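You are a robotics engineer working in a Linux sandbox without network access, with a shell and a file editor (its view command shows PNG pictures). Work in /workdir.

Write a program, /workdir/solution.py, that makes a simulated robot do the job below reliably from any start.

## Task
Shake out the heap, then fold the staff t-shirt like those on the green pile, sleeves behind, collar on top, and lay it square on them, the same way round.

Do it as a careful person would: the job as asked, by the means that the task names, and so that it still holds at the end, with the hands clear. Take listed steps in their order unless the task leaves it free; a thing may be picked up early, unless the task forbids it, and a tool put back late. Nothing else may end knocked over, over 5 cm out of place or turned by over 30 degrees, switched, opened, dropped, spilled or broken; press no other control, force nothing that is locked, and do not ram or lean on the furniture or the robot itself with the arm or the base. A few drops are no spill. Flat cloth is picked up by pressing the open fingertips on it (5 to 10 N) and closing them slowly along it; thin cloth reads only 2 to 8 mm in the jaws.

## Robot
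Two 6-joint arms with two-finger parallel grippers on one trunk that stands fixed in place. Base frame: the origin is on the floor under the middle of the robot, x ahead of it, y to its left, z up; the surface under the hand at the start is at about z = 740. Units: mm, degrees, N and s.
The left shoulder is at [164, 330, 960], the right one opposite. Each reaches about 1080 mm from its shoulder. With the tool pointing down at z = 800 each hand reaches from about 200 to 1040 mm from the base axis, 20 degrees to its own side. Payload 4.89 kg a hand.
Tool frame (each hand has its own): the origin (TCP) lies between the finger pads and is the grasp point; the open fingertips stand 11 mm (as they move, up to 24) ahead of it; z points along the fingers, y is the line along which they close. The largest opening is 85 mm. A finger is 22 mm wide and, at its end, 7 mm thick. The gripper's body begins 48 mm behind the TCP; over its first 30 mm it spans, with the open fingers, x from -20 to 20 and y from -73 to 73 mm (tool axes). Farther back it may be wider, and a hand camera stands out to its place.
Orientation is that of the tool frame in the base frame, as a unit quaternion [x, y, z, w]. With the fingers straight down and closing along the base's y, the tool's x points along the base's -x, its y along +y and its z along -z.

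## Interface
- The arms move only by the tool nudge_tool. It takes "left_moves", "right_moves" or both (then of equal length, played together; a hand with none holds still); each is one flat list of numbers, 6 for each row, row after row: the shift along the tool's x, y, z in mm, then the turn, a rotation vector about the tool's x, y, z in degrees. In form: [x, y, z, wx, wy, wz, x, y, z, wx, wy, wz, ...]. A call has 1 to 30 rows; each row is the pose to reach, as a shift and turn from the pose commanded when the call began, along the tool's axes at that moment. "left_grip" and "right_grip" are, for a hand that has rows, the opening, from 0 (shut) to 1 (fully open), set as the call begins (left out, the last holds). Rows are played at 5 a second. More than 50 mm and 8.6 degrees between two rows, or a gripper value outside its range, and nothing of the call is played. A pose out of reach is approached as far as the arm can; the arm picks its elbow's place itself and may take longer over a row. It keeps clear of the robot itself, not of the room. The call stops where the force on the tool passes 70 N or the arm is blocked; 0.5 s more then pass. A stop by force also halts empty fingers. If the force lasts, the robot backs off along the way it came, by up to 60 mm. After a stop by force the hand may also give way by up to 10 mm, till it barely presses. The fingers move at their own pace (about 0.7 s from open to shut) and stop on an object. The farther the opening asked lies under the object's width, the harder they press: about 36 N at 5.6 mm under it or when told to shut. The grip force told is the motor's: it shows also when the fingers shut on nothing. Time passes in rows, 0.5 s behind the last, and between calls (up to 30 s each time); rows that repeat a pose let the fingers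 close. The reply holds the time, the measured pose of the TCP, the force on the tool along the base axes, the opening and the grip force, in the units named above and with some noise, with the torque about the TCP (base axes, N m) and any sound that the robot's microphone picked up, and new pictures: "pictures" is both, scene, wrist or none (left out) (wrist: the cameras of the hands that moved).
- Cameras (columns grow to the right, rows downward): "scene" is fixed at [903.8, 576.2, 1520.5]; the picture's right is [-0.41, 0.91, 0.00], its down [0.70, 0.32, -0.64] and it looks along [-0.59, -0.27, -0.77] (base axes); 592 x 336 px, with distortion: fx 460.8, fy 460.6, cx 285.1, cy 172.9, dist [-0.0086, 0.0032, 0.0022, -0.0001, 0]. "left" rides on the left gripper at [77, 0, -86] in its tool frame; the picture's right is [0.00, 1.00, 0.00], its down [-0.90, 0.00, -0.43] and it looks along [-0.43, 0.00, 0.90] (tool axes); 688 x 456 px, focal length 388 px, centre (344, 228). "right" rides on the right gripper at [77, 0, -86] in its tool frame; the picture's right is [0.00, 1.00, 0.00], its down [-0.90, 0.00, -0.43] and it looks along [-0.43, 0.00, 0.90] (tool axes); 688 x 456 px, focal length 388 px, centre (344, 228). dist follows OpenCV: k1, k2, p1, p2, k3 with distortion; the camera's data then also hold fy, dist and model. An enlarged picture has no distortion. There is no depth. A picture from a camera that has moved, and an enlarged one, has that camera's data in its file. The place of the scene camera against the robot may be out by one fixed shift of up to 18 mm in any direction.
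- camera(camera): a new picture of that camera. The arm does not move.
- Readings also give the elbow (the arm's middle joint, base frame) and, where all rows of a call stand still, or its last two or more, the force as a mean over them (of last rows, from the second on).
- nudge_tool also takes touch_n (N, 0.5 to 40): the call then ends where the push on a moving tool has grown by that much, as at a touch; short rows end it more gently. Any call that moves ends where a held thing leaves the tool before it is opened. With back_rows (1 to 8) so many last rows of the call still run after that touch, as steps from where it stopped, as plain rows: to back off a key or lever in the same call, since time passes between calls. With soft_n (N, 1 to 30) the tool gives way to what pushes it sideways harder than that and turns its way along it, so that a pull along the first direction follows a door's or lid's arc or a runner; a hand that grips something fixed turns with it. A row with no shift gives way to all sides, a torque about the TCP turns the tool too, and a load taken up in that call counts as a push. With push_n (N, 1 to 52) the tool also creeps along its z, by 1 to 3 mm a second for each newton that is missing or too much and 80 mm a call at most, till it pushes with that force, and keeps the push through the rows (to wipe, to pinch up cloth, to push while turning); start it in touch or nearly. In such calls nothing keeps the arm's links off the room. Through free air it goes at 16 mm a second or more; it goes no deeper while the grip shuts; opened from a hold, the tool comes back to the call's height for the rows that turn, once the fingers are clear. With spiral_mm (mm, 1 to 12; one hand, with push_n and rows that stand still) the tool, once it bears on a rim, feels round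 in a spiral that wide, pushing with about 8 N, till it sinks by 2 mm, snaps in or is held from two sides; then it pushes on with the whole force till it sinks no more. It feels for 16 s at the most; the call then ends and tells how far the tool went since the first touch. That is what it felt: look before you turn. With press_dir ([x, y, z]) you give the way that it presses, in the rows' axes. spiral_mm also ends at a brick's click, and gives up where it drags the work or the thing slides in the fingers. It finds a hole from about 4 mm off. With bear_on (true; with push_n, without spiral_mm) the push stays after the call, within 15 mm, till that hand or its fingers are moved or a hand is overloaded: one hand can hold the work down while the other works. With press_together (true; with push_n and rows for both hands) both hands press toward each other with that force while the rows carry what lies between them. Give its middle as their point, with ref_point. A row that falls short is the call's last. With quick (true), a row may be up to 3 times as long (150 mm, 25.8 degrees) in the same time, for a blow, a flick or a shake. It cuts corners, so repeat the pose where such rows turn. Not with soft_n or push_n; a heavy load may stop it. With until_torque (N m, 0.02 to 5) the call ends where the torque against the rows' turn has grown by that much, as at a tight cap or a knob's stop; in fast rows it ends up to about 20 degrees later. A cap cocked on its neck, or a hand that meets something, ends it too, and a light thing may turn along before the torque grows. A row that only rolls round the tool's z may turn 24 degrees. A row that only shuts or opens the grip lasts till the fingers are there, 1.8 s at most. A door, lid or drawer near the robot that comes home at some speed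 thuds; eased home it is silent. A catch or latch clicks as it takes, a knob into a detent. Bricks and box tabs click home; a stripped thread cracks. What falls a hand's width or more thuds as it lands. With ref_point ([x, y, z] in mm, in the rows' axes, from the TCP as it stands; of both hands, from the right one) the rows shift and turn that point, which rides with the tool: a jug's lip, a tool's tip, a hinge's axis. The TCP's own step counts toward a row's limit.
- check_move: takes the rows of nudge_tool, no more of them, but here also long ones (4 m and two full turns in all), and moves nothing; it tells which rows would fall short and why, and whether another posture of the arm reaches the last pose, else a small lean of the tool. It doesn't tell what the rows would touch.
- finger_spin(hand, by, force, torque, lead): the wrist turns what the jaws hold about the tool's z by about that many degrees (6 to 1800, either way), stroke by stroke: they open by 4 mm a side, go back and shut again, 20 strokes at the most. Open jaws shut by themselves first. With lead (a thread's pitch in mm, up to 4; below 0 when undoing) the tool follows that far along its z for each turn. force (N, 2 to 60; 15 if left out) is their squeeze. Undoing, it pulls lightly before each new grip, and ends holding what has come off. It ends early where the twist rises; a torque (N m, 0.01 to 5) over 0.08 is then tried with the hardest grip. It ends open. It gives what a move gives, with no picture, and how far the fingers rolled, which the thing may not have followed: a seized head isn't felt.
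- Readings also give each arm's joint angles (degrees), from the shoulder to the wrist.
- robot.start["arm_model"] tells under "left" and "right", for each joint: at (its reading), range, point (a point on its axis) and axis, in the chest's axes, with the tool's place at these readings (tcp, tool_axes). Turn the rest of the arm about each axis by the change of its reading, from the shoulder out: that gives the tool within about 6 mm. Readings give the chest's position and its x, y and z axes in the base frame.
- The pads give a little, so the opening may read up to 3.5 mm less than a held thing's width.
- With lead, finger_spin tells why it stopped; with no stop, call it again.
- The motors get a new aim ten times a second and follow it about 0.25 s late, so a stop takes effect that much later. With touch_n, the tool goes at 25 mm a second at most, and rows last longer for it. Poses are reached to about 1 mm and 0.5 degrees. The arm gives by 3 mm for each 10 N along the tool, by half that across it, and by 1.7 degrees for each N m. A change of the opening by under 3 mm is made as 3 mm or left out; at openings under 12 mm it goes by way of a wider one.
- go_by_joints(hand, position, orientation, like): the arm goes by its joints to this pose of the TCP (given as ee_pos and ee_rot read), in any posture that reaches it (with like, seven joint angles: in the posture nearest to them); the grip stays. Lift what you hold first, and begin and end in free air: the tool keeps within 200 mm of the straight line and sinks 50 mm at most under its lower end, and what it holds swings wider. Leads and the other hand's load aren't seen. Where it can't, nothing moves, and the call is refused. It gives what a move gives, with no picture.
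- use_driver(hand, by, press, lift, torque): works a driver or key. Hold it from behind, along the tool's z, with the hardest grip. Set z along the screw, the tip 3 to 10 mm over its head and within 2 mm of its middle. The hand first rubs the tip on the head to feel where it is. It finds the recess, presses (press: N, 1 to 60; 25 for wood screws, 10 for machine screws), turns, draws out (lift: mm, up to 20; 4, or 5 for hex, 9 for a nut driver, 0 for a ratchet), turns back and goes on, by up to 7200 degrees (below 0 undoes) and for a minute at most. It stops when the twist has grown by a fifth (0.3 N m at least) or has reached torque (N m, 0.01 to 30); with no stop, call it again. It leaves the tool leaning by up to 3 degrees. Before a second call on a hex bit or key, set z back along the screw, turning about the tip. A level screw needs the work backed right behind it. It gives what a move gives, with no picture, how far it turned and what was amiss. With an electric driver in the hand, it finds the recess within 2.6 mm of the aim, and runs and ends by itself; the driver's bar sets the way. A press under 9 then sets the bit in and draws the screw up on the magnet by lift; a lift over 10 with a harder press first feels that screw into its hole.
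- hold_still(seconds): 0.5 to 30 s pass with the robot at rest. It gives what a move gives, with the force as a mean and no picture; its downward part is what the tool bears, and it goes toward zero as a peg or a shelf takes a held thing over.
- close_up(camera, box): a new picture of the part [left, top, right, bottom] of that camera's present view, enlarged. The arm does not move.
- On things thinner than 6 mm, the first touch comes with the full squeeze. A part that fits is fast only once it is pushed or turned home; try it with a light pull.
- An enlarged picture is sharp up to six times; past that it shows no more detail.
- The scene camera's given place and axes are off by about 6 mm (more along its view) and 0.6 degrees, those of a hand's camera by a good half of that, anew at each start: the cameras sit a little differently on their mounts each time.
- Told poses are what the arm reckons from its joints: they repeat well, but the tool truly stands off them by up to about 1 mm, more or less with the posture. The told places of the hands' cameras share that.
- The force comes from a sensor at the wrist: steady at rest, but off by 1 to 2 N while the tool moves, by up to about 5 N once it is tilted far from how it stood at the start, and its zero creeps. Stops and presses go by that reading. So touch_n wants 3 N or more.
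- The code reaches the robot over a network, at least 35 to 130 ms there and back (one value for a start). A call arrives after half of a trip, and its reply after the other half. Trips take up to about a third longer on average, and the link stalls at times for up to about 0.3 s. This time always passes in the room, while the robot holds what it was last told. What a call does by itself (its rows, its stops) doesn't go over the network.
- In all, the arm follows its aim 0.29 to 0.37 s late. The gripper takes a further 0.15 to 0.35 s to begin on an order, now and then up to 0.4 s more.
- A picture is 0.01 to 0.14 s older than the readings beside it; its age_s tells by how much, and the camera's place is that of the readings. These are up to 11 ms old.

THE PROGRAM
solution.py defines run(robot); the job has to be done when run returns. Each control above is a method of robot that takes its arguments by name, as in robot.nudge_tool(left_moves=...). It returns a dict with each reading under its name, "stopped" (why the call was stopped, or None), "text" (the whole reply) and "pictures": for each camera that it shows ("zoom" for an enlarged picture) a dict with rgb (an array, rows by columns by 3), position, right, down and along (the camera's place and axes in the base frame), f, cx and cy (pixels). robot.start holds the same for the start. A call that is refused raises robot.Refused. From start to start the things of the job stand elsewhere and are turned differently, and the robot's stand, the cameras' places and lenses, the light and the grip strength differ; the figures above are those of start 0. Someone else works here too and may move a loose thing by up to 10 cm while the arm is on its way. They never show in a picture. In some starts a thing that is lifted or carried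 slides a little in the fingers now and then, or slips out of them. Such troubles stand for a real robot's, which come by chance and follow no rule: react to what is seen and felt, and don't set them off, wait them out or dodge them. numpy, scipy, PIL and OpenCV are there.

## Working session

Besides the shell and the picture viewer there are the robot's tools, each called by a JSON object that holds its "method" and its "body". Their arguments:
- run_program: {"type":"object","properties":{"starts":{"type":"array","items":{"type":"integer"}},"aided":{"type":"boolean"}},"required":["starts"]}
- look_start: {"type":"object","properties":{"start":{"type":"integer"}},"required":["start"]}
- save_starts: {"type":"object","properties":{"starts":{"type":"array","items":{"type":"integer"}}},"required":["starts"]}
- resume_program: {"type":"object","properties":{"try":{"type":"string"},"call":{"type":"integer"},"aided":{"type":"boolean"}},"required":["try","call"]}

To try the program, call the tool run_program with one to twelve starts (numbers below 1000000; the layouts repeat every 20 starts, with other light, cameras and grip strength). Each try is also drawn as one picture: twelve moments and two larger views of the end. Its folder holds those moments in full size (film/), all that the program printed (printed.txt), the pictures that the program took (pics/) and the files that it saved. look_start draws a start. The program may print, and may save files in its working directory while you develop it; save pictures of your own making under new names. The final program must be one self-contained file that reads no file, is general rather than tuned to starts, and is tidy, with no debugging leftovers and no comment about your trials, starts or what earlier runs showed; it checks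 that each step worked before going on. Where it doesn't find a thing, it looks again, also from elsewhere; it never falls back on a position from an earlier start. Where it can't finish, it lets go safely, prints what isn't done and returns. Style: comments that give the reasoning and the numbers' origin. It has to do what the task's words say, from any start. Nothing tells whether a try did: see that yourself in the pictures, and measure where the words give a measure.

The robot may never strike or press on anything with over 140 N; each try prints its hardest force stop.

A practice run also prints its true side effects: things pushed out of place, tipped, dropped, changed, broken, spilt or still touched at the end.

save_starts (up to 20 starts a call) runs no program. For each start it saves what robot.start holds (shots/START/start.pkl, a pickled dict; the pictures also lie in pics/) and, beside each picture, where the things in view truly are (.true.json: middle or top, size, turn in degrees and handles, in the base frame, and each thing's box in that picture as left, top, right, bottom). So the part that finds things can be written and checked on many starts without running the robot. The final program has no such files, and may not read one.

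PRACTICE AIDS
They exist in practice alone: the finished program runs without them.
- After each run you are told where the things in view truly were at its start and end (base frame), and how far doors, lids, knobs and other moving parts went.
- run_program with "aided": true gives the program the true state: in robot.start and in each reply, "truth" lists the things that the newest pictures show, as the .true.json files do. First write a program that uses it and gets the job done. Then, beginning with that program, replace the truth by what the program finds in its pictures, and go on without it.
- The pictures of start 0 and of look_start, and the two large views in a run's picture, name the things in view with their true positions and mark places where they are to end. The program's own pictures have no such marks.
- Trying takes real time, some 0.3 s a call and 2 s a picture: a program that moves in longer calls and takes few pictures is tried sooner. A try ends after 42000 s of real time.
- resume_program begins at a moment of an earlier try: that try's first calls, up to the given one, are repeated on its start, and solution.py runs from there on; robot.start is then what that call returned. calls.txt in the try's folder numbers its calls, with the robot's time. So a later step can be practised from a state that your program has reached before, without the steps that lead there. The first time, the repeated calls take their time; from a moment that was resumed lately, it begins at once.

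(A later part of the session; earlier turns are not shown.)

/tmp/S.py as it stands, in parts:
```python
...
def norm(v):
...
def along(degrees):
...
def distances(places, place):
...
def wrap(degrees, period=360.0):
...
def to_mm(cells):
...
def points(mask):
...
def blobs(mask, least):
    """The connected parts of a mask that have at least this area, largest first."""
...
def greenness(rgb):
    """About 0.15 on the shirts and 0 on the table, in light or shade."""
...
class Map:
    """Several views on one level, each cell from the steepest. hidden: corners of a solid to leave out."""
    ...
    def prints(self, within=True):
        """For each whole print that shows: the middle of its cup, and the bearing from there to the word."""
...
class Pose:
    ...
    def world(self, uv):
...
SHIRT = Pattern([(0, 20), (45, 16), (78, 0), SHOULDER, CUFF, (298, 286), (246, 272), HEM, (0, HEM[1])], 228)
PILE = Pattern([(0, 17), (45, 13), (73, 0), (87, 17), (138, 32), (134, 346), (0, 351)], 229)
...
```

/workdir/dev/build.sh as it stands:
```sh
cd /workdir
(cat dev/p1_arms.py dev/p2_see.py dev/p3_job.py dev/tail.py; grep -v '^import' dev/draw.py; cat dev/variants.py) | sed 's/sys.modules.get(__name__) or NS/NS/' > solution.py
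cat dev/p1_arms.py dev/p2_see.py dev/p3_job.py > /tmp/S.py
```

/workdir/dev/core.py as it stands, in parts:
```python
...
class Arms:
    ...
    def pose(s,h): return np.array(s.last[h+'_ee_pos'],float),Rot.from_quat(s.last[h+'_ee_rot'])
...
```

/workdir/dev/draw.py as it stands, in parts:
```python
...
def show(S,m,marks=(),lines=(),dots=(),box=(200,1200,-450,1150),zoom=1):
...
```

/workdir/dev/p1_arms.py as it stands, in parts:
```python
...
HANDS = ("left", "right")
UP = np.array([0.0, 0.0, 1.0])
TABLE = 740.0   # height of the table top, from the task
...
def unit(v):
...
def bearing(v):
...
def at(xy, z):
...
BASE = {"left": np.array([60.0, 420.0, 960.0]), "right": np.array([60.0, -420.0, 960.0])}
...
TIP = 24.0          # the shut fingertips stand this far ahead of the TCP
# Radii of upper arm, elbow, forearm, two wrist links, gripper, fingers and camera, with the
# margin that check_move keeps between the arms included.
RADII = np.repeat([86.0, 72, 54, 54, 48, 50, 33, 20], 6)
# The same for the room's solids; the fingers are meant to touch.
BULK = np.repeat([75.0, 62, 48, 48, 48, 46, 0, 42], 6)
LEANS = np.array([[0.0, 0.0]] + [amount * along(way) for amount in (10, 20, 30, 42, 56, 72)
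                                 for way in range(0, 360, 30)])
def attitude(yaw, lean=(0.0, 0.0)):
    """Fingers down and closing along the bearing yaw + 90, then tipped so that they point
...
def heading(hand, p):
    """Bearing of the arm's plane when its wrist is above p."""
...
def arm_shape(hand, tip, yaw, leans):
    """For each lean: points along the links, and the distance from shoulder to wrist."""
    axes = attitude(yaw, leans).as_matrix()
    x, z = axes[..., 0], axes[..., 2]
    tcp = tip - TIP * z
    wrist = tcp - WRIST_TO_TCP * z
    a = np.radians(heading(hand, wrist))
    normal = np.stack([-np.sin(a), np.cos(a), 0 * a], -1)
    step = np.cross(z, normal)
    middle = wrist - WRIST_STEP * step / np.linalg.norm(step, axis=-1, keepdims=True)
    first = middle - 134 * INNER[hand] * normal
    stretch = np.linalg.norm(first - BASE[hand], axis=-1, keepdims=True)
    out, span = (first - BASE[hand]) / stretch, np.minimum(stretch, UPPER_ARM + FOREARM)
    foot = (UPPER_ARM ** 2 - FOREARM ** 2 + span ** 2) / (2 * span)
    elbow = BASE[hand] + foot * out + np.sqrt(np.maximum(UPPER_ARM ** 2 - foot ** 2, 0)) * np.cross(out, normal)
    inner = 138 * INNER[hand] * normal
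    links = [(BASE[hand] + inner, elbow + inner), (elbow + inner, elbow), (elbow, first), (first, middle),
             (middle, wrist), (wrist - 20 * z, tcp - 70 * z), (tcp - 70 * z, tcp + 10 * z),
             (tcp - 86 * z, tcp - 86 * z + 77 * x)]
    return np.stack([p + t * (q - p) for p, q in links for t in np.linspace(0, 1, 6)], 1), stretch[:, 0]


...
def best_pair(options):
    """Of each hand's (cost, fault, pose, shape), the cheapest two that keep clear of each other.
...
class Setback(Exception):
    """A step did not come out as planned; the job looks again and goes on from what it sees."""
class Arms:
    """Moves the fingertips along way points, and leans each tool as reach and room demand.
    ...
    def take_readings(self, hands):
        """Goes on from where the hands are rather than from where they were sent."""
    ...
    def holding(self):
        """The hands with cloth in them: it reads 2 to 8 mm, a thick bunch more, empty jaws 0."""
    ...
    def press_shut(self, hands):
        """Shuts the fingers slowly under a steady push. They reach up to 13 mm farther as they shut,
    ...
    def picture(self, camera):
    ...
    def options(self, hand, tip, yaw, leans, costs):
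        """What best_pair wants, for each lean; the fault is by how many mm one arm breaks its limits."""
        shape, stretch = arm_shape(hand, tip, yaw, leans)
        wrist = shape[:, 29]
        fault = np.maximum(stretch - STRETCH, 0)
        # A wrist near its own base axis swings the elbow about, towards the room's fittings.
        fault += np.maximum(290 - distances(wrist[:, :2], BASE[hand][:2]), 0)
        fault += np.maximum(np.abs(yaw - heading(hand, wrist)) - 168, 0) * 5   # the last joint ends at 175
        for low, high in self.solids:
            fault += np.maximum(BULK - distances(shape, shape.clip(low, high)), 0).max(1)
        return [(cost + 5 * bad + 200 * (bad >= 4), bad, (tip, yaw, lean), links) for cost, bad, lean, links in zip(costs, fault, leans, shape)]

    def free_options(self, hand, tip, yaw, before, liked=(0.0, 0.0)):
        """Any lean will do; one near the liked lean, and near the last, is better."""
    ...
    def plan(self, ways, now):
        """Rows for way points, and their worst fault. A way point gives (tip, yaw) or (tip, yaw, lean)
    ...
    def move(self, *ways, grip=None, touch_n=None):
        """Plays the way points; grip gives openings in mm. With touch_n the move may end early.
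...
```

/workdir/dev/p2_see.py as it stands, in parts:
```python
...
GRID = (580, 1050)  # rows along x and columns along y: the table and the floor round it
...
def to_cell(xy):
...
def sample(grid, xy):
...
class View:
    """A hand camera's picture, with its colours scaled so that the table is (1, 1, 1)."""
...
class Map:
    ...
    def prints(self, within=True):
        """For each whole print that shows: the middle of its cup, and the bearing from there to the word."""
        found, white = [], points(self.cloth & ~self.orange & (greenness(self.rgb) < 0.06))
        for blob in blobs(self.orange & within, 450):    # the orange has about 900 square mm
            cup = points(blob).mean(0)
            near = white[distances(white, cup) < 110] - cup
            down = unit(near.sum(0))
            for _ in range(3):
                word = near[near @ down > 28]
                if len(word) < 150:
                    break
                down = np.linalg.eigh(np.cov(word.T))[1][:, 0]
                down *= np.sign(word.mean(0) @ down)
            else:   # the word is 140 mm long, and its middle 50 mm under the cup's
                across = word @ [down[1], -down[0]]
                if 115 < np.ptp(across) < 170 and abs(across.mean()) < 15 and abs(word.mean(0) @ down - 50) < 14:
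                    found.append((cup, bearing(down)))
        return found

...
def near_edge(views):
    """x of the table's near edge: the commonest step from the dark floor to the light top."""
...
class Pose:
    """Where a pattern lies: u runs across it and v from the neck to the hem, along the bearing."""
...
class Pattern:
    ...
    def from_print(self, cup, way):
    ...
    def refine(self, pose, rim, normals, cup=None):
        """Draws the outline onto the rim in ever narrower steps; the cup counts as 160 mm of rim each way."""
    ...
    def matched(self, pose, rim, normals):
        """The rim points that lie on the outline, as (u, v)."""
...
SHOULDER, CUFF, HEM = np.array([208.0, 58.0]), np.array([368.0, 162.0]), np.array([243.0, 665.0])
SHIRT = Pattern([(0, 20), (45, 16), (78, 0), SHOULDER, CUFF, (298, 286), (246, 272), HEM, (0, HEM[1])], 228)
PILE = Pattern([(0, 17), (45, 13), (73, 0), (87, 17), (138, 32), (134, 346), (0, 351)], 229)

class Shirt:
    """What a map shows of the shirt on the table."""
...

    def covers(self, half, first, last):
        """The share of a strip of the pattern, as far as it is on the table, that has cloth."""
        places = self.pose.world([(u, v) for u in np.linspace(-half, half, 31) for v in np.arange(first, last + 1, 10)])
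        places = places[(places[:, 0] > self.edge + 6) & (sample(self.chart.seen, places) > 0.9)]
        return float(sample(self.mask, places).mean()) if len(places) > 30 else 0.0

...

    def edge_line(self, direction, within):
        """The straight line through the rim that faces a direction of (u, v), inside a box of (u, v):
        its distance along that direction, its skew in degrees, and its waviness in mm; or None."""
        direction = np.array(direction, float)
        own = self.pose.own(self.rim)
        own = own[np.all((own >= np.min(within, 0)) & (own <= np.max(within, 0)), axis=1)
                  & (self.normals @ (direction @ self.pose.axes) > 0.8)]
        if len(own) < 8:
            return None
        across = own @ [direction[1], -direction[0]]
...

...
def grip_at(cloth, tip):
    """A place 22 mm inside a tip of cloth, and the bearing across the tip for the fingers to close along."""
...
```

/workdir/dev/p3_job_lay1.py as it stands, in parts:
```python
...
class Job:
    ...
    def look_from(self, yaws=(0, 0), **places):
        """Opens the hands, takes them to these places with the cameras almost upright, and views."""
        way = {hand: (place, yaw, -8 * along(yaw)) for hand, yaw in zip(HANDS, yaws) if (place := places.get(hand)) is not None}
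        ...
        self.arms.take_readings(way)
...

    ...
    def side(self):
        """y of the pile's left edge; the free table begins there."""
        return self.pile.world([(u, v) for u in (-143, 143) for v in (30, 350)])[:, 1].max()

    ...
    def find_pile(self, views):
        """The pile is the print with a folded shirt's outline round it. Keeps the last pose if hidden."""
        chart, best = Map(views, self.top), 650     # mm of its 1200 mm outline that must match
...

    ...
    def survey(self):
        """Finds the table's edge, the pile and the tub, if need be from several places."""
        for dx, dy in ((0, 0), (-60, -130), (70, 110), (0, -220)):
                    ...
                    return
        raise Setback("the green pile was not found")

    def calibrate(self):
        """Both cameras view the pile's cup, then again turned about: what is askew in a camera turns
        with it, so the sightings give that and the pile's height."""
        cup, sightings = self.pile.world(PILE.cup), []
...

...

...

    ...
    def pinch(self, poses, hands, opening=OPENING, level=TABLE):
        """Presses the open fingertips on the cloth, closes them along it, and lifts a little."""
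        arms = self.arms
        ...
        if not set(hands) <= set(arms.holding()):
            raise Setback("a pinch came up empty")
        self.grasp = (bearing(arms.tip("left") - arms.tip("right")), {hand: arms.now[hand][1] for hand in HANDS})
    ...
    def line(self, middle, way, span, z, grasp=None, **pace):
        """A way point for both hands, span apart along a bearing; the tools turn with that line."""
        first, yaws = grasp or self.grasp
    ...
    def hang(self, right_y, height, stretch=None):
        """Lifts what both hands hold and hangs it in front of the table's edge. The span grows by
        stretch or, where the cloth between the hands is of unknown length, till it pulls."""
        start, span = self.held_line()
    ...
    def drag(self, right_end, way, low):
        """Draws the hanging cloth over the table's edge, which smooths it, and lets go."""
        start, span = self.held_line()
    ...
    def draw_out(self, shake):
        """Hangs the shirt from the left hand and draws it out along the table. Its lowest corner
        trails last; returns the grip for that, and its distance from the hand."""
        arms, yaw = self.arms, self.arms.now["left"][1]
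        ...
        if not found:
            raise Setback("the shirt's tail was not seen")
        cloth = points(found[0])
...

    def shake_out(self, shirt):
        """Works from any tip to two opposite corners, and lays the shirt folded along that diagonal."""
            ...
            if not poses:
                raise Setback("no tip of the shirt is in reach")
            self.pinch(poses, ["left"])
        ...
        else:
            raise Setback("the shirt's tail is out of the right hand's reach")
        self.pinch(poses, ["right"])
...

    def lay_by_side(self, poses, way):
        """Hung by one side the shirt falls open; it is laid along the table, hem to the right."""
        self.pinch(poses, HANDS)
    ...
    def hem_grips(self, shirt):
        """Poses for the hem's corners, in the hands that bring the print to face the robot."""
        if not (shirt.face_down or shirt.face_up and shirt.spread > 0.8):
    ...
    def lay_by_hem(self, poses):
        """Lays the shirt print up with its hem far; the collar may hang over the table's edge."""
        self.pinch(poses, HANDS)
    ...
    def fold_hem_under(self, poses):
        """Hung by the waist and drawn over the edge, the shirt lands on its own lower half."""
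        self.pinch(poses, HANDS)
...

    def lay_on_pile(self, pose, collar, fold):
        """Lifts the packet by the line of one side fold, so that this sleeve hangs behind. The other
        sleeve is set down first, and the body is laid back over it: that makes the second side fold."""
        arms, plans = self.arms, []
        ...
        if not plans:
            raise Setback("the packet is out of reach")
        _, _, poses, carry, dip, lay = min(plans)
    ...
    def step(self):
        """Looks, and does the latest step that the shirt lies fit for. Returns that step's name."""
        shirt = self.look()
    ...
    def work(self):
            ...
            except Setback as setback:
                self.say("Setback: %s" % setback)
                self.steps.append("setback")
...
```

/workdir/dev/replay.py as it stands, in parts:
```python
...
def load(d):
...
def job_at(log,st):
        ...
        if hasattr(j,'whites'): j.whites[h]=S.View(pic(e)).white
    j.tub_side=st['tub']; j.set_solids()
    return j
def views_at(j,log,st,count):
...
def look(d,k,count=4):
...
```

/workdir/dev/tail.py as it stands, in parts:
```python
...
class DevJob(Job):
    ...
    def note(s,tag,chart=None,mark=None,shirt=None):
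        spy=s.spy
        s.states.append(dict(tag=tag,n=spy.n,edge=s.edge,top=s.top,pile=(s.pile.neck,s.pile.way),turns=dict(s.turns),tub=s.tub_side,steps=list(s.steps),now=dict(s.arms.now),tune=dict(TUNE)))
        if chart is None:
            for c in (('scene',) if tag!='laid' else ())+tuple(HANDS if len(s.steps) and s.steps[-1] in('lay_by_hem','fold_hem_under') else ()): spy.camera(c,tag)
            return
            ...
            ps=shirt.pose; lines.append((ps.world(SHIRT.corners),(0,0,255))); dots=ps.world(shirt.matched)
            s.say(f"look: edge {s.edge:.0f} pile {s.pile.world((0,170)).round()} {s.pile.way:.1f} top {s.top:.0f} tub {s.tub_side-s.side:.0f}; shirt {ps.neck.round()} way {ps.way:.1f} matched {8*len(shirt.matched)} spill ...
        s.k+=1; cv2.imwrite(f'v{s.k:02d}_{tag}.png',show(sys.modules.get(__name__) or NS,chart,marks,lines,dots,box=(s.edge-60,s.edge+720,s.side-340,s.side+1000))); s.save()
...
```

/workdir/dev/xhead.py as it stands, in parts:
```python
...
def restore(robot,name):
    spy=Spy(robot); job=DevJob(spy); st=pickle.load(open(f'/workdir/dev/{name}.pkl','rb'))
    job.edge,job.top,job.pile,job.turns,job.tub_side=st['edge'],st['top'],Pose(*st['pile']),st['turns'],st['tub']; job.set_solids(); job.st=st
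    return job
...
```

```bash
cd /workdir; grep -h truth runs/014_start119/log.txt | sed -n '5p' | cut -c1-330; grep -h truth runs/014_start108/log.txt | sed -n '6,7p' | cut -c1-330; python - <<'E'
import sys; sys.path[:0]=['/workdir/dev','/tmp']
from replay import *
def word(chart,cup):
    white=S.points(chart.cloth & ~chart.orange & (S.greenness(chart.rgb)<0.06)); near=white[S.distances(white,cup)<110]-cup
    return near
for s in (100,101,103,106,107,108,110,113,114,115,117,119):
    log,states=load(f'/workdir/runs/014_start{s}'); sts=[x for x in states if x['tag']=='look']; out=[]; tubs=[]
    for st in sts[:3]:
        j=job_at(log,st); views,es=views_at(j,log,st,4); v=views[1]
        if es[1][1]!='right': continue
        ch=S.Map([v],j.top); t=[t for t in es[1][5] if 'folded' in t['name']]; t=max(t,key=lambda t:t['centre'][2])
        for cup,way in ch.prints():
            if S.norm(cup-j.pile.world(S.PILE.cup))<20:
                n=word(ch,cup); d=S.along(way); w=n[n@d>28]
                out.append((round(S.wrap(way-(t['yaw']-90)),1),round(S.wrap(j.pile.way-(t['yaw']-90)),1),round(float(w.mean(0)@d),1)))
        red=cv2.GaussianBlur(S.Map([v],840).rgb[...,0],(0,0),1); pl=S.to_mm(np.moveaxis(np.indices(S.GRID),0,-1))-(j.edge,j.side)
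        rim=S.blobs((red>1.17)&(red-cv2.blur(red,(41,41))>0.08)&(np.abs(pl[...,0]-480)<100)&(np.abs(pl[...,1]+130)<330),1500)
        P=S.points(rim[0]); tubs.append((round(P[:,0].min()-j.edge),round(P[:,1].max()-j.side),round(np.ptp(P[:,1]))))
    print(s,out,tubs)
for s,k in ((108,3),(108,4),(119,3),(106,3),(106,6),(110,4),(110,5),(113,4),(114,7),(117,3)):
    j,sh,es=look(f'/workdir/runs/014_start{s}',k)
    cup=sh.printed.world(S.SHIRT.cup); n=word(sh.chart,cup); d=sh.printed.axes[1]; w=n[n@d>28]
    print(s,k,'printed %.1f pose %.1f word %.1f'%(sh.printed.way,sh.pose.way,w.mean(0)@d),'cup from edge %.0f'%(cup[0]-j.edge))
E
```

```text
   truth {'centre': [579.0, 308.0, 743.0], 'corners': [[914.0, 103.0, 760.0], [900.0, 558.0, 751.0], [353.0, 595.0, 753.0], [402.0, 5.0, 742.0]], 'top_z': 775.0, 'own_corners': [[879.0, 105.0, 748.0], [886.0, 546.0, 755.0], [369.0, 548.0, 766.0], [401.0, 29.0, 750.0]], 'lies_open': 0.88, 'neck': [310.0, 286.0, 692.0]}
   truth {'centre': [612.0, 286.0, 742.0], 'corners': [[959.0, 79.0, 758.0], [944.0, 500.0, 759.0], [376.0, 529.0, 745.0], [397.0, -1.0, 754.0]], 'top_z': 770.0, 'own_corners': [[961.0, 95.0, 742.0], [923.0, 491.0, 761.0], [421.0, 572.0, 748.0], [413.0, 32.0, 763.0]], 'lies_open': 0.83, 'neck': [360.0, 308.0, 669.0]}
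   truth {'centre': [592.0, 359.0, 745.0], 'corners': [[759.0, 121.0, 751.0], [763.0, 595.0, 748.0], [453.0, 599.0, 742.0], [451.0, 112.0, 742.0]], 'top_z': 766.0, 'own_corners': [[451.0, 112.0, 742.0], [453.0, 599.0, 742.0], [508.0, 627.0, 745.0], [528.0, 90.0, 763.0]], 'lies_open': 0.52, 'neck': [400.0, 367.0, 742.0]}Traceback (most recent call last):
  File "<stdin>", line 11, in <module>
ValueError: max() iterable argument is empty
```

```bash
cd /workdir; python - <<'E'
import sys,json,glob; sys.path[:0]=['/workdir/dev','/tmp']
from replay import *
def word(chart,cup):
    white=S.points(chart.cloth & ~chart.orange & (S.greenness(chart.rgb)<0.06)); near=white[S.distances(white,cup)<110]-cup
    return near
for s in (100,101,103,106,107,108,110,113,114,115,117,119):
    log,states=load(f'/workdir/runs/014_start{s}'); sts=[x for x in states if x['tag']=='look']; out=[]; tubs=[]
    for st in sts[:3]:
        j=job_at(log,st); views,es=views_at(j,log,st,4); v=views[1]
        if es[1][1]!='right': continue
        ch=S.Map([v],j.top)
        for cup,way in ch.prints():
            if S.norm(cup-j.pile.world(S.PILE.cup))<20:
                n=word(ch,cup); d=S.along(way); w=n[n@d>28]
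                out.append((round(S.wrap(way-j.pile.way),1),round(float(w.mean(0)@d),1)))
        red=cv2.GaussianBlur(S.Map([v],840).rgb[...,0],(0,0),1); pl=S.to_mm(np.moveaxis(np.indices(S.GRID),0,-1))-(j.edge,j.side)
        rim=S.blobs((red>1.17)&(red-cv2.blur(red,(41,41))>0.08)&(np.abs(pl[...,0]-480)<100)&(np.abs(pl[...,1]+130)<330),1500)
        P=S.points(rim[0]); tubs.append((round(P[:,0].min()-j.edge),round(P[:,1].max()-j.side),round(np.ptp(P[:,1]))))
    print(s,out,tubs)
for s,k in ((108,3),(108,4),(119,3),(119,4),(106,3),(106,6),(110,4),(110,5),(113,4),(114,7),(117,3)):
    j,sh,es=look(f'/workdir/runs/014_start{s}',k)
    cup=sh.printed.world(S.SHIRT.cup); n=word(sh.chart,cup); d=sh.printed.axes[1]; w=n[n@d>28]
    print(s,k,'printed %.1f pose %.1f word %.1f'%(sh.printed.way,sh.pose.way,w.mean(0)@d),'cup from edge %.0f'%(cup[0]-j.edge))
E
```

```text
100 [(0.8, 46.8), (0.9, 46.9), (1.0, 46.5)] [(420, 14, 310), (420, 12, 308), (420, 14, 310)]
101 [(0.7, 47.1), (0.8, 46.9), (0.6, 47.1)] [(440, 48, 290), (440, 42, 284), (440, 44, 286)]
103 [(0.7, 46.9), (0.8, 46.9), (0.8, 46.8)] [(439, -38, 314), (439, -38, 314), (439, -38, 314)]
106 [(0.8, 47.4), (0.9, 47.1), (1.0, 47.2)] [(445, 48, 312), (445, 46, 310), (445, 48, 314)]
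107 [(0.8, 47.0), (0.9, 47.2), (0.8, 47.4)] [(443, 5, 306), (443, 6, 306), (443, 5, 308)]
108 [(0.8, 47.2), (0.7, 47.1), (1.0, 46.8)] [(443, -56, 310), (445, -58, 280), (443, -56, 310)]
110 [(0.7, 47.3), (0.5, 47.2), (0.6, 47.1)] [(427, -26, 312), (427, -27, 312), (427, -28, 310)]
113 [(0.6, 47.5), (0.7, 47.7), (0.7, 47.6)] [(423, -61, 312), (423, -61, 276), (423, -61, 312)]
114 [(0.7, 47.0), (0.8, 46.9), (0.7, 47.0)] [(424, -88, 316), (424, -88, 312), (424, -88, 268)]
115 [(0.9, 46.8), (1.0, 46.9), (0.8, 46.9)] [(424, 19, 310), (424, 19, 310), (424, 19, 310)]
117 [(0.8, 47.1), (0.9, 47.0), (0.8, 47.1)] [(432, 22, 304), (432, 23, 306), (432, 24, 308)]
119 [(0.9, 47.3), (0.9, 47.3), (0.9, 46.8)] [(452, 45, 316), (454, 43, 312), (452, 45, 316)]
108 3 printed 0.6 pose -3.9 word 48.3 cup from edge 157
108 4 printed -1.7 pose -5.1 word 48.1 cup from edge 153
119 3 printed 6.2 pose 6.3 word 48.6 cup from edge 171
119 4 printed 0.0 pose 0.4 word 48.7 cup from edge 260
106 3 printed 5.5 pose 8.9 word 47.7 cup from edge 46
106 6 printed 0.7 pose 1.9 word 48.2 cup from edge 34
110 4 printed 1.8 pose -2.3 word 48.4 cup from edge 140
110 5 printed 2.0 pose 0.3 word 48.3 cup from edge 143
113 4 printed 7.0 pose 5.8 word 48.3 cup from edge 34
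114 7 printed -0.2 pose 0.1 word 49.0 cup from edge 27
117 3 printed 5.7 pose 7.7 word 47.5 cup from edge 145
```

```bash
cd /workdir; python - <<'E'
p='dev/p1_arms.py'; s=open(p).read()
def rep(a,b):
    global s
    assert a in s,a
    s=s.replace(a,b)
rep('''# Radii of upper arm, elbow, forearm, two wrist links, gripper, fingers and camera, with the
# margin that check_move keeps between the arms included.
RADII = np.repeat([86.0, 72, 54, 54, 48, 50, 33, 20], 6)
# The same for the room's solids; the fingers are meant to touch.
BULK = np.repeat([75.0, 62, 48, 48, 48, 46, 0, 42], 6)
''','''# Radii of upper arm, elbow, forearm, two wrist links, gripper, fingers, camera, knuckles and finger
# links, with the margin that check_move keeps between the arms included.
RADII = np.repeat([86.0, 72, 54, 54, 48, 50, 33, 20, 15, 5], 6)
# The same for the room's solids, with the joints' housings; the fingertips are meant to touch.
BULK = np.repeat([80.0, 70, 78, 78, 60, 46, 0, 42, 26, 13], 6)
''')
rep('''    """For each lean: points along the links, and the distance from shoulder to wrist."""
    axes = attitude(yaw, leans).as_matrix()
    x, z = axes[..., 0], axes[..., 2]
''','''    """For each lean: points along the links, the distance from shoulder to wrist, the last joint's angle."""
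    x, y, z = np.moveaxis(attitude(yaw, leans).as_matrix(), -1, 0)
''')
rep('''    a = np.radians(heading(hand, wrist))
    normal = np.stack([-np.sin(a), np.cos(a), 0 * a], -1)
    step = np.cross(z, normal)
''','''    a = np.radians(heading(hand, wrist))
    normal = np.stack([-np.sin(a), np.cos(a), 0 * a], -1)
    step = np.cross(z, normal)
    roll = yaw - np.degrees(a)
    roll += wrap(np.degrees(np.arctan2(-(step * y).sum(-1), -(step * x).sum(-1))) - roll)
''')
rep('''             (tcp - 86 * z, tcp - 86 * z + 77 * x)]
    return np.stack([p + t * (q - p) for p, q in links for t in np.linspace(0, 1, 6)], 1), stretch[:, 0]
''','''             (tcp - 86 * z, tcp - 86 * z + 77 * x), (tcp - 55 * z - 58 * y, tcp - 55 * z + 58 * y),
             (tcp - 15 * z - 36 * y, tcp - 15 * z + 36 * y)]
    return np.stack([p + t * (q - p) for p, q in links for t in np.linspace(0, 1, 6)], 1), stretch[:, 0], roll
''')
rep("shape, stretch = arm_shape(hand, tip, yaw, leans)","shape, stretch, roll = arm_shape(hand, tip, yaw, leans)")
rep("np.maximum(np.abs(yaw - heading(hand, wrist)) - 168, 0) * 5","np.maximum(np.abs(roll) - 168, 0) * 5")
open(p,'w').write(s)

p='dev/p2_see.py'; s=open(p).read()
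rep('''        for blob in blobs(self.orange & within, 450):    # the orange has about 900 square mm''','''        for blob in blobs(self.orange & within, 350):    # the orange has about 900 square mm''')
rep('''            else:   # the word is 140 mm long, and its middle 50 mm under the cup's
                across = word @ [down[1], -down[0]]
                if 115 < np.ptp(across) < 170 and abs(across.mean()) < 15 and abs(word.mean(0) @ down - 50) < 14:
                    found.append((cup, bearing(down)))''','''            else:   # the word is 140 mm long and 48 mm under the cup; its letters skew the fit by 0.8 degrees
                across, under = word @ [down[1], -down[0]], word.mean(0) @ down - 48
                if 115 < np.ptp(across) < 170 and abs(across.mean()) < 15 and abs(under) < 14:
                    found.append((cup + under * down, bearing(down) - 0.8))''')
rep('''(87, 17), (138, 32), (134, 346), (0, 351)], 229)''','''(87, 17), (138, 32), (134, 346), (0, 351)], 228)''')
a=s.index('    def covers(self'); b=s.index('    def edge_line(self')
s=s[:a]+'''    def covers(self, half, first, last, pose=None):
        """The share of a strip of the pattern, as far as it is on the table, that has cloth."""
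        places = (pose or self.pose).world([(u, v) for u in np.linspace(-half, half, 31) for v in np.arange(first, last + 1, 10)])
        places = places[(places[:, 0] > self.edge + 6) & (sample(self.chart.seen, places) > 0.9)]
        return float(sample(self.mask, places).mean()) if len(places) > 30 else 0.0

    def width(self, side, v):
        """How far the cloth reaches from the print's middle line along the row v."""
        steps = np.arange(0, 340, 2.0)
        rows = [sample(self.mask, self.printed.world([(side * u, v + off) for u in steps])) for off in (-20, 0, 20)]
        return min(steps[np.argmax(np.append(row[:-1] < 0.5, True))] for row in rows)

    def found(self, low, high):
        """The length of rim that matches the pattern within a box of (u, v)."""
        low, high = np.minimum(low, high), np.maximum(low, high)
        return 8 * int(np.all((self.matched >= low) & (self.matched <= high), axis=1).sum())

    def corner(self, uv, outward, radius):
        """The grip for the outermost tip of cloth near a place of the pattern, or None."""
        near = self.cloth[distances(self.cloth, self.pose.world(uv)) < radius]
        if len(near) == 0:
            return None
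        tip = near[np.argmax(near @ (np.array(outward) @ self.pose.axes))]
        return grip_at(self.cloth, tip) if distances(self.rim, tip).min() < 14 else None

    def hem_grips(self, side, onward):
        """Grips at a corner of the hem and, in case that is out of reach, farther on along an edge."""
        grip = self.corner(HEM * [side, 1], (side, 1), 130)
        if not grip:
            return []
        onward = np.array(onward) @ self.pose.axes
        edge = self.rim[np.abs(self.normals @ onward) < 0.7]
        tips = [edge[np.argmin(distances(edge, grip[0] + step * onward))] for step in (30, 60, 90)]
        return [grip] + [grip_at(self.cloth, tip) for tip in tips if norm(tip - grip[0]) < 130]

    def sleeve_grips(self, side):
        """Grips on the sleeve's top edge where that lies free, from the cuff to the shoulder."""
        grips = []
        for share, outward, radius in [(1, (1, -0.2), 60)] + [(share, (0.55, -0.84), 30) for share in (0.7, 0.4, 0.1)]:
            uv = (SHOULDER + share * (CUFF - SHOULDER)) * [side, 1]
            grip = self.corner(uv, np.array(outward) * [side, 1], radius)
            if grip and grip[0][0] > self.edge + 15 and (share == 1 or self.found(uv - 70, uv + 70) >= 72):
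                grips.append(grip)
        return grips

'''+s[b:]
open(p,'w').write(s)
E
cat > dev/p3_job.py <<'E'


# ------------------------------------------------------------------------------ the job
# The folded size lies between the pile's outline (275 by 348 mm) and its bulk (286 by 372 mm).
FOLDED_LENGTH, FOLDED_HALF = 360.0, 140.0
MIDDLE = 171.0          # v of the middle of the pile's bulk
PINCH_REACH = 985.0     # from the base axis, with the tool pitched by 30 degrees
LAY_REACH = 1050.0      # the same where the tool may lean freely
LAST_STEP = 620.0       # s; no step is begun later than this
TUNE = dict(touch=45.0, top=477.0, dip=(322.0, 279.0), via=(215.0, 207.0), end=31.0, low=15.0, taut2=3.0, lean=56.0, rows=(92.0, 25.0), free=20, side=0.0, waist=46.0)


class Job:
    def __init__(self, robot):
        self.arms = Arms(robot)
        self.turns = {hand: np.zeros(3) for hand in HANDS}  # how each hand camera sits askew, degrees
        self.edge = None            # x of the table's near edge
        self.pile = None            # pose of the pile's top shirt
        self.top = TABLE + 38       # its height; a first guess of two shirts, felt in survey
        self.tub = None             # the near left corner of the tub's rim
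        self.margin = 0.0           # further room round pile and tub, once a move has met something
        self.grasp = None           # (bearing from the right hand to the left, their yaws) at the last pinch
        self.left_off = None        # where the left hand last let go of a shaken shirt
        self.steps = []             # the names of the steps done so far

    # -------------------------------------------------------------------------- looking
    def view(self, hand):
        return View(self.arms.picture(hand), self.turns[hand])

    def look_from(self, yaws=(0, 0), **places):
        """Opens the hands, takes them to these places with the cameras almost upright, and views."""
        way = {hand: (place, yaw, -8 * along(yaw)) for hand, yaw in zip(HANDS, yaws) if (place := places.get(hand)) is not None}
        self.arms.move(way, dict(way, rows=1), grip={hand: 85 for hand in way})
        self.arms.take_readings(way)
        return [self.view(hand) for hand in way]

    @property
    def side(self):
        """y of the pile's left edge; the free table begins there."""
        return self.pile.world([(u, v) for u in (-143, 143) for v in (30, 350)])[:, 1].max()

    def pile_corners(self, margin):
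        return np.array([at(self.pile.world((u, v)), z) for u in (-140 - margin, 140 + margin)
                         for v in (-margin, 354 + margin) for z in (TABLE, self.top)])

    def find_pile(self, views):
        """The pile is the print with a folded shirt's outline round it. Keeps the last pose if hidden."""
        chart, best = Map(views, self.top - 3), 650     # mm of its 1200 mm outline that must match
        chart.cloth[:int(to_cell((self.edge, 0))[0]) - 10] = False
        for cup, way in chart.prints():
            rim, normals = chart.rim(chart.cloth)
            pose = PILE.refine(PILE.from_print(cup, way), rim, normals, cup)
            if 8 * len(PILE.matched(pose, rim, normals)) > best:
                self.pile, best = pose, 8 * len(PILE.matched(pose, rim, normals))
        return best > 650

    def find_tub(self, views):
        """The tub behind the pile is 100 mm high and 310 wide, and its rim much lighter than the table."""
        red = cv2.GaussianBlur(Map(views, TABLE + 100).rgb[..., 0], (0, 0), 1)
        places = to_mm(np.moveaxis(np.indices(GRID), 0, -1)) - (self.edge, self.side)
        rim = blobs((red > 1.17) & (red - cv2.blur(red, (41, 41)) > 0.08) & (np.abs(places[..., 0] - 480) < 100)
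                    & (np.abs(places[..., 1] + 130) < 330), 1500)
        if rim:     # a shadow may hide the rim's left end
            rim = points(rim[0])
            self.tub = np.array([rim[:, 0].min(), max(rim[:, 1].max(), min(rim[:, 1].min() + 310, self.side + 90))])
        elif self.tub is None:      # unseen: give it ample room
            self.tub = np.array([self.edge + 400, self.side + 90])
        self.set_solids()

    def set_solids(self):
        far, pile, room = 3000.0, self.pile_corners(self.margin), self.margin + 8
        self.arms.solids = [(np.array(low), np.array(high)) for low, high in (
            ((self.edge, -far, 0), (far, far, TABLE)),
            (pile.min(0), pile.max(0)),
            ((self.tub[0] - room, -far, 0), (far, self.tub[1] + room, TABLE + 100)),
            ((self.edge + 700, -far, 0), (far, far, far)),      # the wall behind the table
            ((self.edge - 100, -far, 0), (far, self.side - 580, far)))]    # the wall at its right end

    def survey(self):
        """Finds the table's edge, the pile and the tub, if need be from several places."""
        for dx, dy in ((0, 0), (-60, -130), (70, 110), (0, -220)):
            views = self.look_from(left=(470 + dx, 480 + dy, 1320), right=(480 + dx, -100 + dy, 1290))
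            self.edge = near_edge(views) or self.edge
            if self.edge and self.find_pile(views):
                self.find_tub(views)
                if self.calibrate():
                    break
        if self.pile is None:
            raise Setback("the green pile was not found")
        self.feel_pile()

    def calibrate(self):
        """Both cameras view the pile's cup, then again turned about: what is askew in a camera turns
        with it, so the sightings give that and, to about 10 mm, the pile's height."""
        cup, sightings = self.pile.world(PILE.cup), []
        for yaws in ((0, 0), (-160, 150)):
            places = {hand: at(cup + 15 * along(yaw) + (0, y), 1225) for hand, yaw, y in zip(HANDS, yaws, (250, -150))}
            for hand, view in zip(HANDS, self.look_from(yaws, **places)):
                seen = [place for place, _ in Map([view], self.top).prints() if norm(place - cup) < 25]
                if seen:
                    sightings.append((HANDS.index(hand), view, unit(view.axes @ (at(seen[0], self.top) - view.position))))

        def misses(x):      # in tenths of a degree; a camera is seldom askew by over 0.4 degrees
            out = [x[3:] / 0.4]
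            for k, view, ray in sightings:
                turned = Rot.from_rotvec(x[3 + 3 * k:6 + 3 * k], degrees=True).apply(view.axes @ (x[:3] - view.position))
                out.append(np.degrees(unit(turned) - ray) * 10)
            return np.concatenate(out)

        if len(sightings) < 3:
            return False
        result = optimize.least_squares(misses, np.append(at(cup, self.top), np.zeros(6)))
        if result.cost > 15:
            return False
        self.top = result.x[2]
        for k, hand in enumerate(HANDS):
            self.turns[hand] = self.turns[hand] + result.x[3 + 3 * k:6 + 3 * k]
        return True

    def feel_pile(self):
        """A light touch gives the pile's height to a millimetre, which the last lay needs."""
        def over(height, **pace):
            return dict(right=(at(self.pile.world((0, MIDDLE)), self.top + height), 0, (0, 0)), **pace)

        self.arms.move(over(150, left=self.parked("left")), over(30, speed=150), grip={"right": 0})
        self.arms.move(over(-15, speed=25), touch_n=3)
        if self.arms.last["stopped"]:
            self.top = self.arms.tip("right")[2]
        self.arms.move(over(80, speed=300))

    def look(self):
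        """The shirt on the free table or None, and whether the pile's print shows. The fingers hide
        the far corners of each picture, so three overlap."""
        x, z = self.edge + 110, 1240
        views = self.look_from(left=(x, self.side + 700, z), right=(x, self.side - 150, z))
        bare = self.find_pile(views[1:])
        self.find_tub(views[1:])
        for places in ((370, 90), (850, 530, 230)):
            for y in places:
                views += self.look_from(left=(x, self.side + y, z))
            if shirt := self.shirt_in(views):
                break
        return shirt, bare

    def shirt_in(self, views):
        chart = Map(views, TABLE + 5, self.pile_corners(12))
        on_table = chart.cloth.copy()
        on_table[:int(to_cell((self.edge, 0))[0])] = False
        found = blobs(on_table, 12000)      # a third of the heap
        return Shirt(chart, found[0], self.edge) if found else None

    # -------------------------------------------------------------------------- pinching and carrying
    def parked(self, hand):
        return at((self.edge + 90, self.side + (750 if hand == "left" else -260)), 1220), 0.0

    def pinch_poses(self, grips, slack=75, turn=0.0, stops=None, level=TABLE):
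        """Poses for grips {hand: [(place, bearing to close along), ...]}, the first of each list by
        choice, or None. The closing may be off by slack degrees. Only a pitch along the fingers' width
        lets both tips touch. Turned on by turn degrees, the wrists must suit their later stops too."""
        arms, options, pitches = self.arms, {}, np.arange(-44, 45, 4)
        for hand in HANDS:
            if hand not in grips:
                tip, yaw = arms.now[hand][:2] if hand in arms.holding() else self.parked(hand)
                options[hand] = arms.free_options(hand, tip, yaw, arms.now[hand][2])
                continue
            options[hand] = []
            headings = heading(hand, stops[hand]) if stops else None
            for (rank, (place, closing)), off, half in itertools.product(
                    enumerate(grips[hand]), range(-slack, slack + 1, 15), (-180, 0, 180)):
                yaw = wrap(closing - 90 + off, 180) + half
                # Both fingertips (7 by 22 mm, 42 apart) have to land on the table.
                shift = max(self.edge + np.abs(along(yaw)) @ (11, 28) + 3 - place[0], 0)
                later = np.abs(yaw + turn - headings).max() if stops else 0
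                cost = (45 * rank + 30 / max(slack, 1) * abs(off) + max(abs(off) - 45, 0) + 2 * shift
                        + 0.04 * abs(yaw - arms.now[hand][1]) + 4 * max(later - 150, 0))
                if later < 166:
                    options[hand] += arms.options(hand, at(place + (shift, 0), level + 8), yaw, pitches[:, None] * along(yaw),
                                                  cost + np.abs(pitches) + 3 * np.maximum(np.abs(pitches) - 32, 0))
        if not all(options.values()):
            return None
        poses, fault = best_pair(options)
        return poses if fault < 4 else None

    def pair_poses(self, left, right, slack=75):
        """Poses for two lists of grips whose line is then turned parallel to the table's edge."""
        if not (left and right):
            return None
        turn, span = wrap(90 - bearing(left[0][0] - right[0][0])), norm(left[0][0] - right[0][0])
        stops = np.array([(-45, 120), (450, 120)]) + (self.edge, self.side)
        return abs(turn) < 130 and self.pinch_poses({"left": left, "right": right}, slack, turn,
                                                    {"left": stops + (0, span), "right": stops})

    def pinch(self, poses, hands, opening=42.0, level=TABLE):
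        """Presses the open fingertips on the cloth, closes them along it, and lifts a little."""
        arms = self.arms
        short = 57 - np.sqrt(57 ** 2 - (opening / 2 - 6.2) ** 2)    # the fingers swing on 57 mm links

        def above(height, upright=False, **pace):
            way = {}
            for hand in hands:
                tip, yaw, lean = poses[hand]
                # A pitched finger meets the cloth with its corner, 11 mm from its middle.
                tip = at(tip, level + height + 11 * np.sin(np.radians(norm(lean)))) + short * attitude(yaw, lean).apply(UP)
                way[hand] = (tip, yaw) if upright else (tip, yaw, lean)
            return dict(way, **pace)

        # At 150 mm/s even a blind knock stays near 100 N.
        arms.move(dict(poses, **above(130, upright=True)), above(70, speed=150), above(8, speed=120),
                  grip={hand: opening for hand in hands})
        arms.press_shut(hands)
        arms.move(dict({hand: (arms.tip(hand) + 30 * UP, *arms.now[hand][1:]) for hand in hands}, speed=150),
                  grip={hand: 0 for hand in hands})
        arms.take_readings(hands)
        if not set(hands) <= set(arms.holding()):
            raise Setback("a pinch came up empty")
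        self.grasp = (bearing(arms.tip("left") - arms.tip("right")), {hand: arms.now[hand][1] for hand in HANDS})

    def release(self, opening=36, sweep=(0.0, 0.0)):
        """Opens the hands and takes them up, after a level sweep if one is given."""
        hands = self.arms.holding()
        now, first = dict(self.arms.now), at(sweep, 0) if norm(sweep) else 20 * UP
        ways = [{hand: (now[hand][0] + shift, *now[hand][1:n]) for hand in hands}
                for shift, n in ((3 * unit(first), 3), (first, 3), (first + 80 * UP, 2))]
        self.arms.move(dict(ways[0], rows=2), dict(ways[1], speed=55), dict(ways[2], speed=250),
                       grip={hand: opening for hand in hands})

    def line(self, middle, way, span, z, grasp=None, **pace):
        """A way point for both hands, span apart along a bearing; the tools turn with that line."""
        first, yaws = grasp or self.grasp
        return dict({hand: (at(middle + sign * span / 2 * along(way), z), yaws[hand] + way - first)
                     for hand, sign in zip(HANDS, (1, -1))}, **dict({"speed": 450}, **pace))

    def held_line(self):
        left, right = (self.arms.tip(hand)[:2] for hand in HANDS)
        return (left + right) / 2, norm(left - right)

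    def hang(self, right_y, height, stretch=0.0, slack=0.0):
        """Lifts what both hands hold and hangs it in front of the table's edge. The span grows by
        stretch and then, by slack at the most, till the cloth pulls."""
        start, span = self.held_line()
        first = 90 + wrap(self.grasp[0] - 90)
        self.grasp = (first, self.grasp[1])
        span += stretch
        middle = np.array([self.edge - 45, right_y + span / 2 + slack / 4])
        ways = [self.line(start + share * (middle - start), first + turned * (90 - first), span, TABLE + z)
                for share, turned, z in ((0.15, 0.1, 0.55 * height), (0.6, 0.75, height + 20), (1, 1, height))]
        self.arms.move(*ways)
        if slack > 5:
            self.arms.move(self.line(middle, 90, span + slack, TABLE + height, speed=22), touch_n=3)
        self.note("hang")

    def drag(self, right_end, way, low):
        """Draws the hanging cloth over the table's edge, which smooths it, and lets go."""
        start, span = self.held_line()
        end = right_end + span / 2 * along(way)
        start = np.array([start[0], end[1]])
        near = start + 105 / (end[0] - start[0]) * (end - start)
        self.arms.move(self.line(start, 90, span, TABLE + min(200, 0.35 * (end[0] - start[0]))),
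                       self.line(near, 90 + 0.2 * (way - 90), span, TABLE + low + 50, speed=300),
                       self.line(end - (20, 0), way, span, TABLE + low + 25, speed=300),
                       self.line(end, way, span, TABLE + low, speed=100))
        self.note("laid")
        self.release(30 if low < 12 else 40)

    def right_end(self, x, y, reach):
        """The right hand's goal: this far from the edge and from the pile, or as near to that as its
        reach and the tub allow. Leaning away, the gripper needs 55 mm before the tub or 120 beside it."""
        shifts = np.array(list(itertools.product(range(0, -300, -5), range(0, 250, 5))))
        places = shifts + (self.edge + x, self.side + y)
        room = np.maximum((places - self.tub) * (-1, 1) - self.margin, 0) / (55, 120)
        fit = (distances(places, BASE["right"][:2]) <= reach) & (distances(room, 0) >= 1)
        return places[np.argmin(shifts @ (-1, 0.3) + 1000 * ~fit)]

    # -------------------------------------------------------------------------- opening the shirt
    def draw_out(self, shake):
        """Hangs the shirt from the left hand and draws it out along the table. Its lowest corner
        trails last; returns the grip for that, and its distance from the hand."""
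        arms, yaw = self.arms, self.arms.now["left"][1]
        # The shirt's diagonal is 790 mm. It is shaken over the free table, where a slip does no harm.
        top, start = (at((self.edge + x, self.side + y), TABLE + 830) for x, y in ((230, 270), (150, 110)))
        end = at((self.edge + 430, min(self.side + 900, 1030)), TABLE + 60)
        ways = [dict(left=(at(0.7 * arms.tip("left") + 0.3 * top, TABLE + 480), yaw), right=self.parked("right"), speed=450),
                dict(left=(top, 0), speed=450)]
        if shake:
            ways += [dict(left=(top - drop * UP, 0), speed=700) for drop in (110, 110, 0, 0) * 2]
        arms.move(*ways, dict(left=(start, 0), speed=400))
        eye = at((self.edge + 130, self.side + 110), 1180)
        arms.move(dict(left=((start + end) / 2, 0), speed=480), dict(left=(end, 0), right=(eye, 65), speed=480))
        chart = Map([self.view("right")], TABLE + 5, self.pile_corners(12))
        chart.cloth[:int(to_cell((self.edge, 0))[0])] = False
        found = blobs(chart.cloth, 4000)
        if not found:
            raise Setback("the shirt's tail was not seen")
        cloth = points(found[0])
        tail = grip_at(cloth, cloth[np.argmax(distances(cloth, end[:2]))])
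        self.note("tail", chart, tail[0])
        return tail, norm(at(tail[0], TABLE) - end)

    def first_grips(self, shirt):
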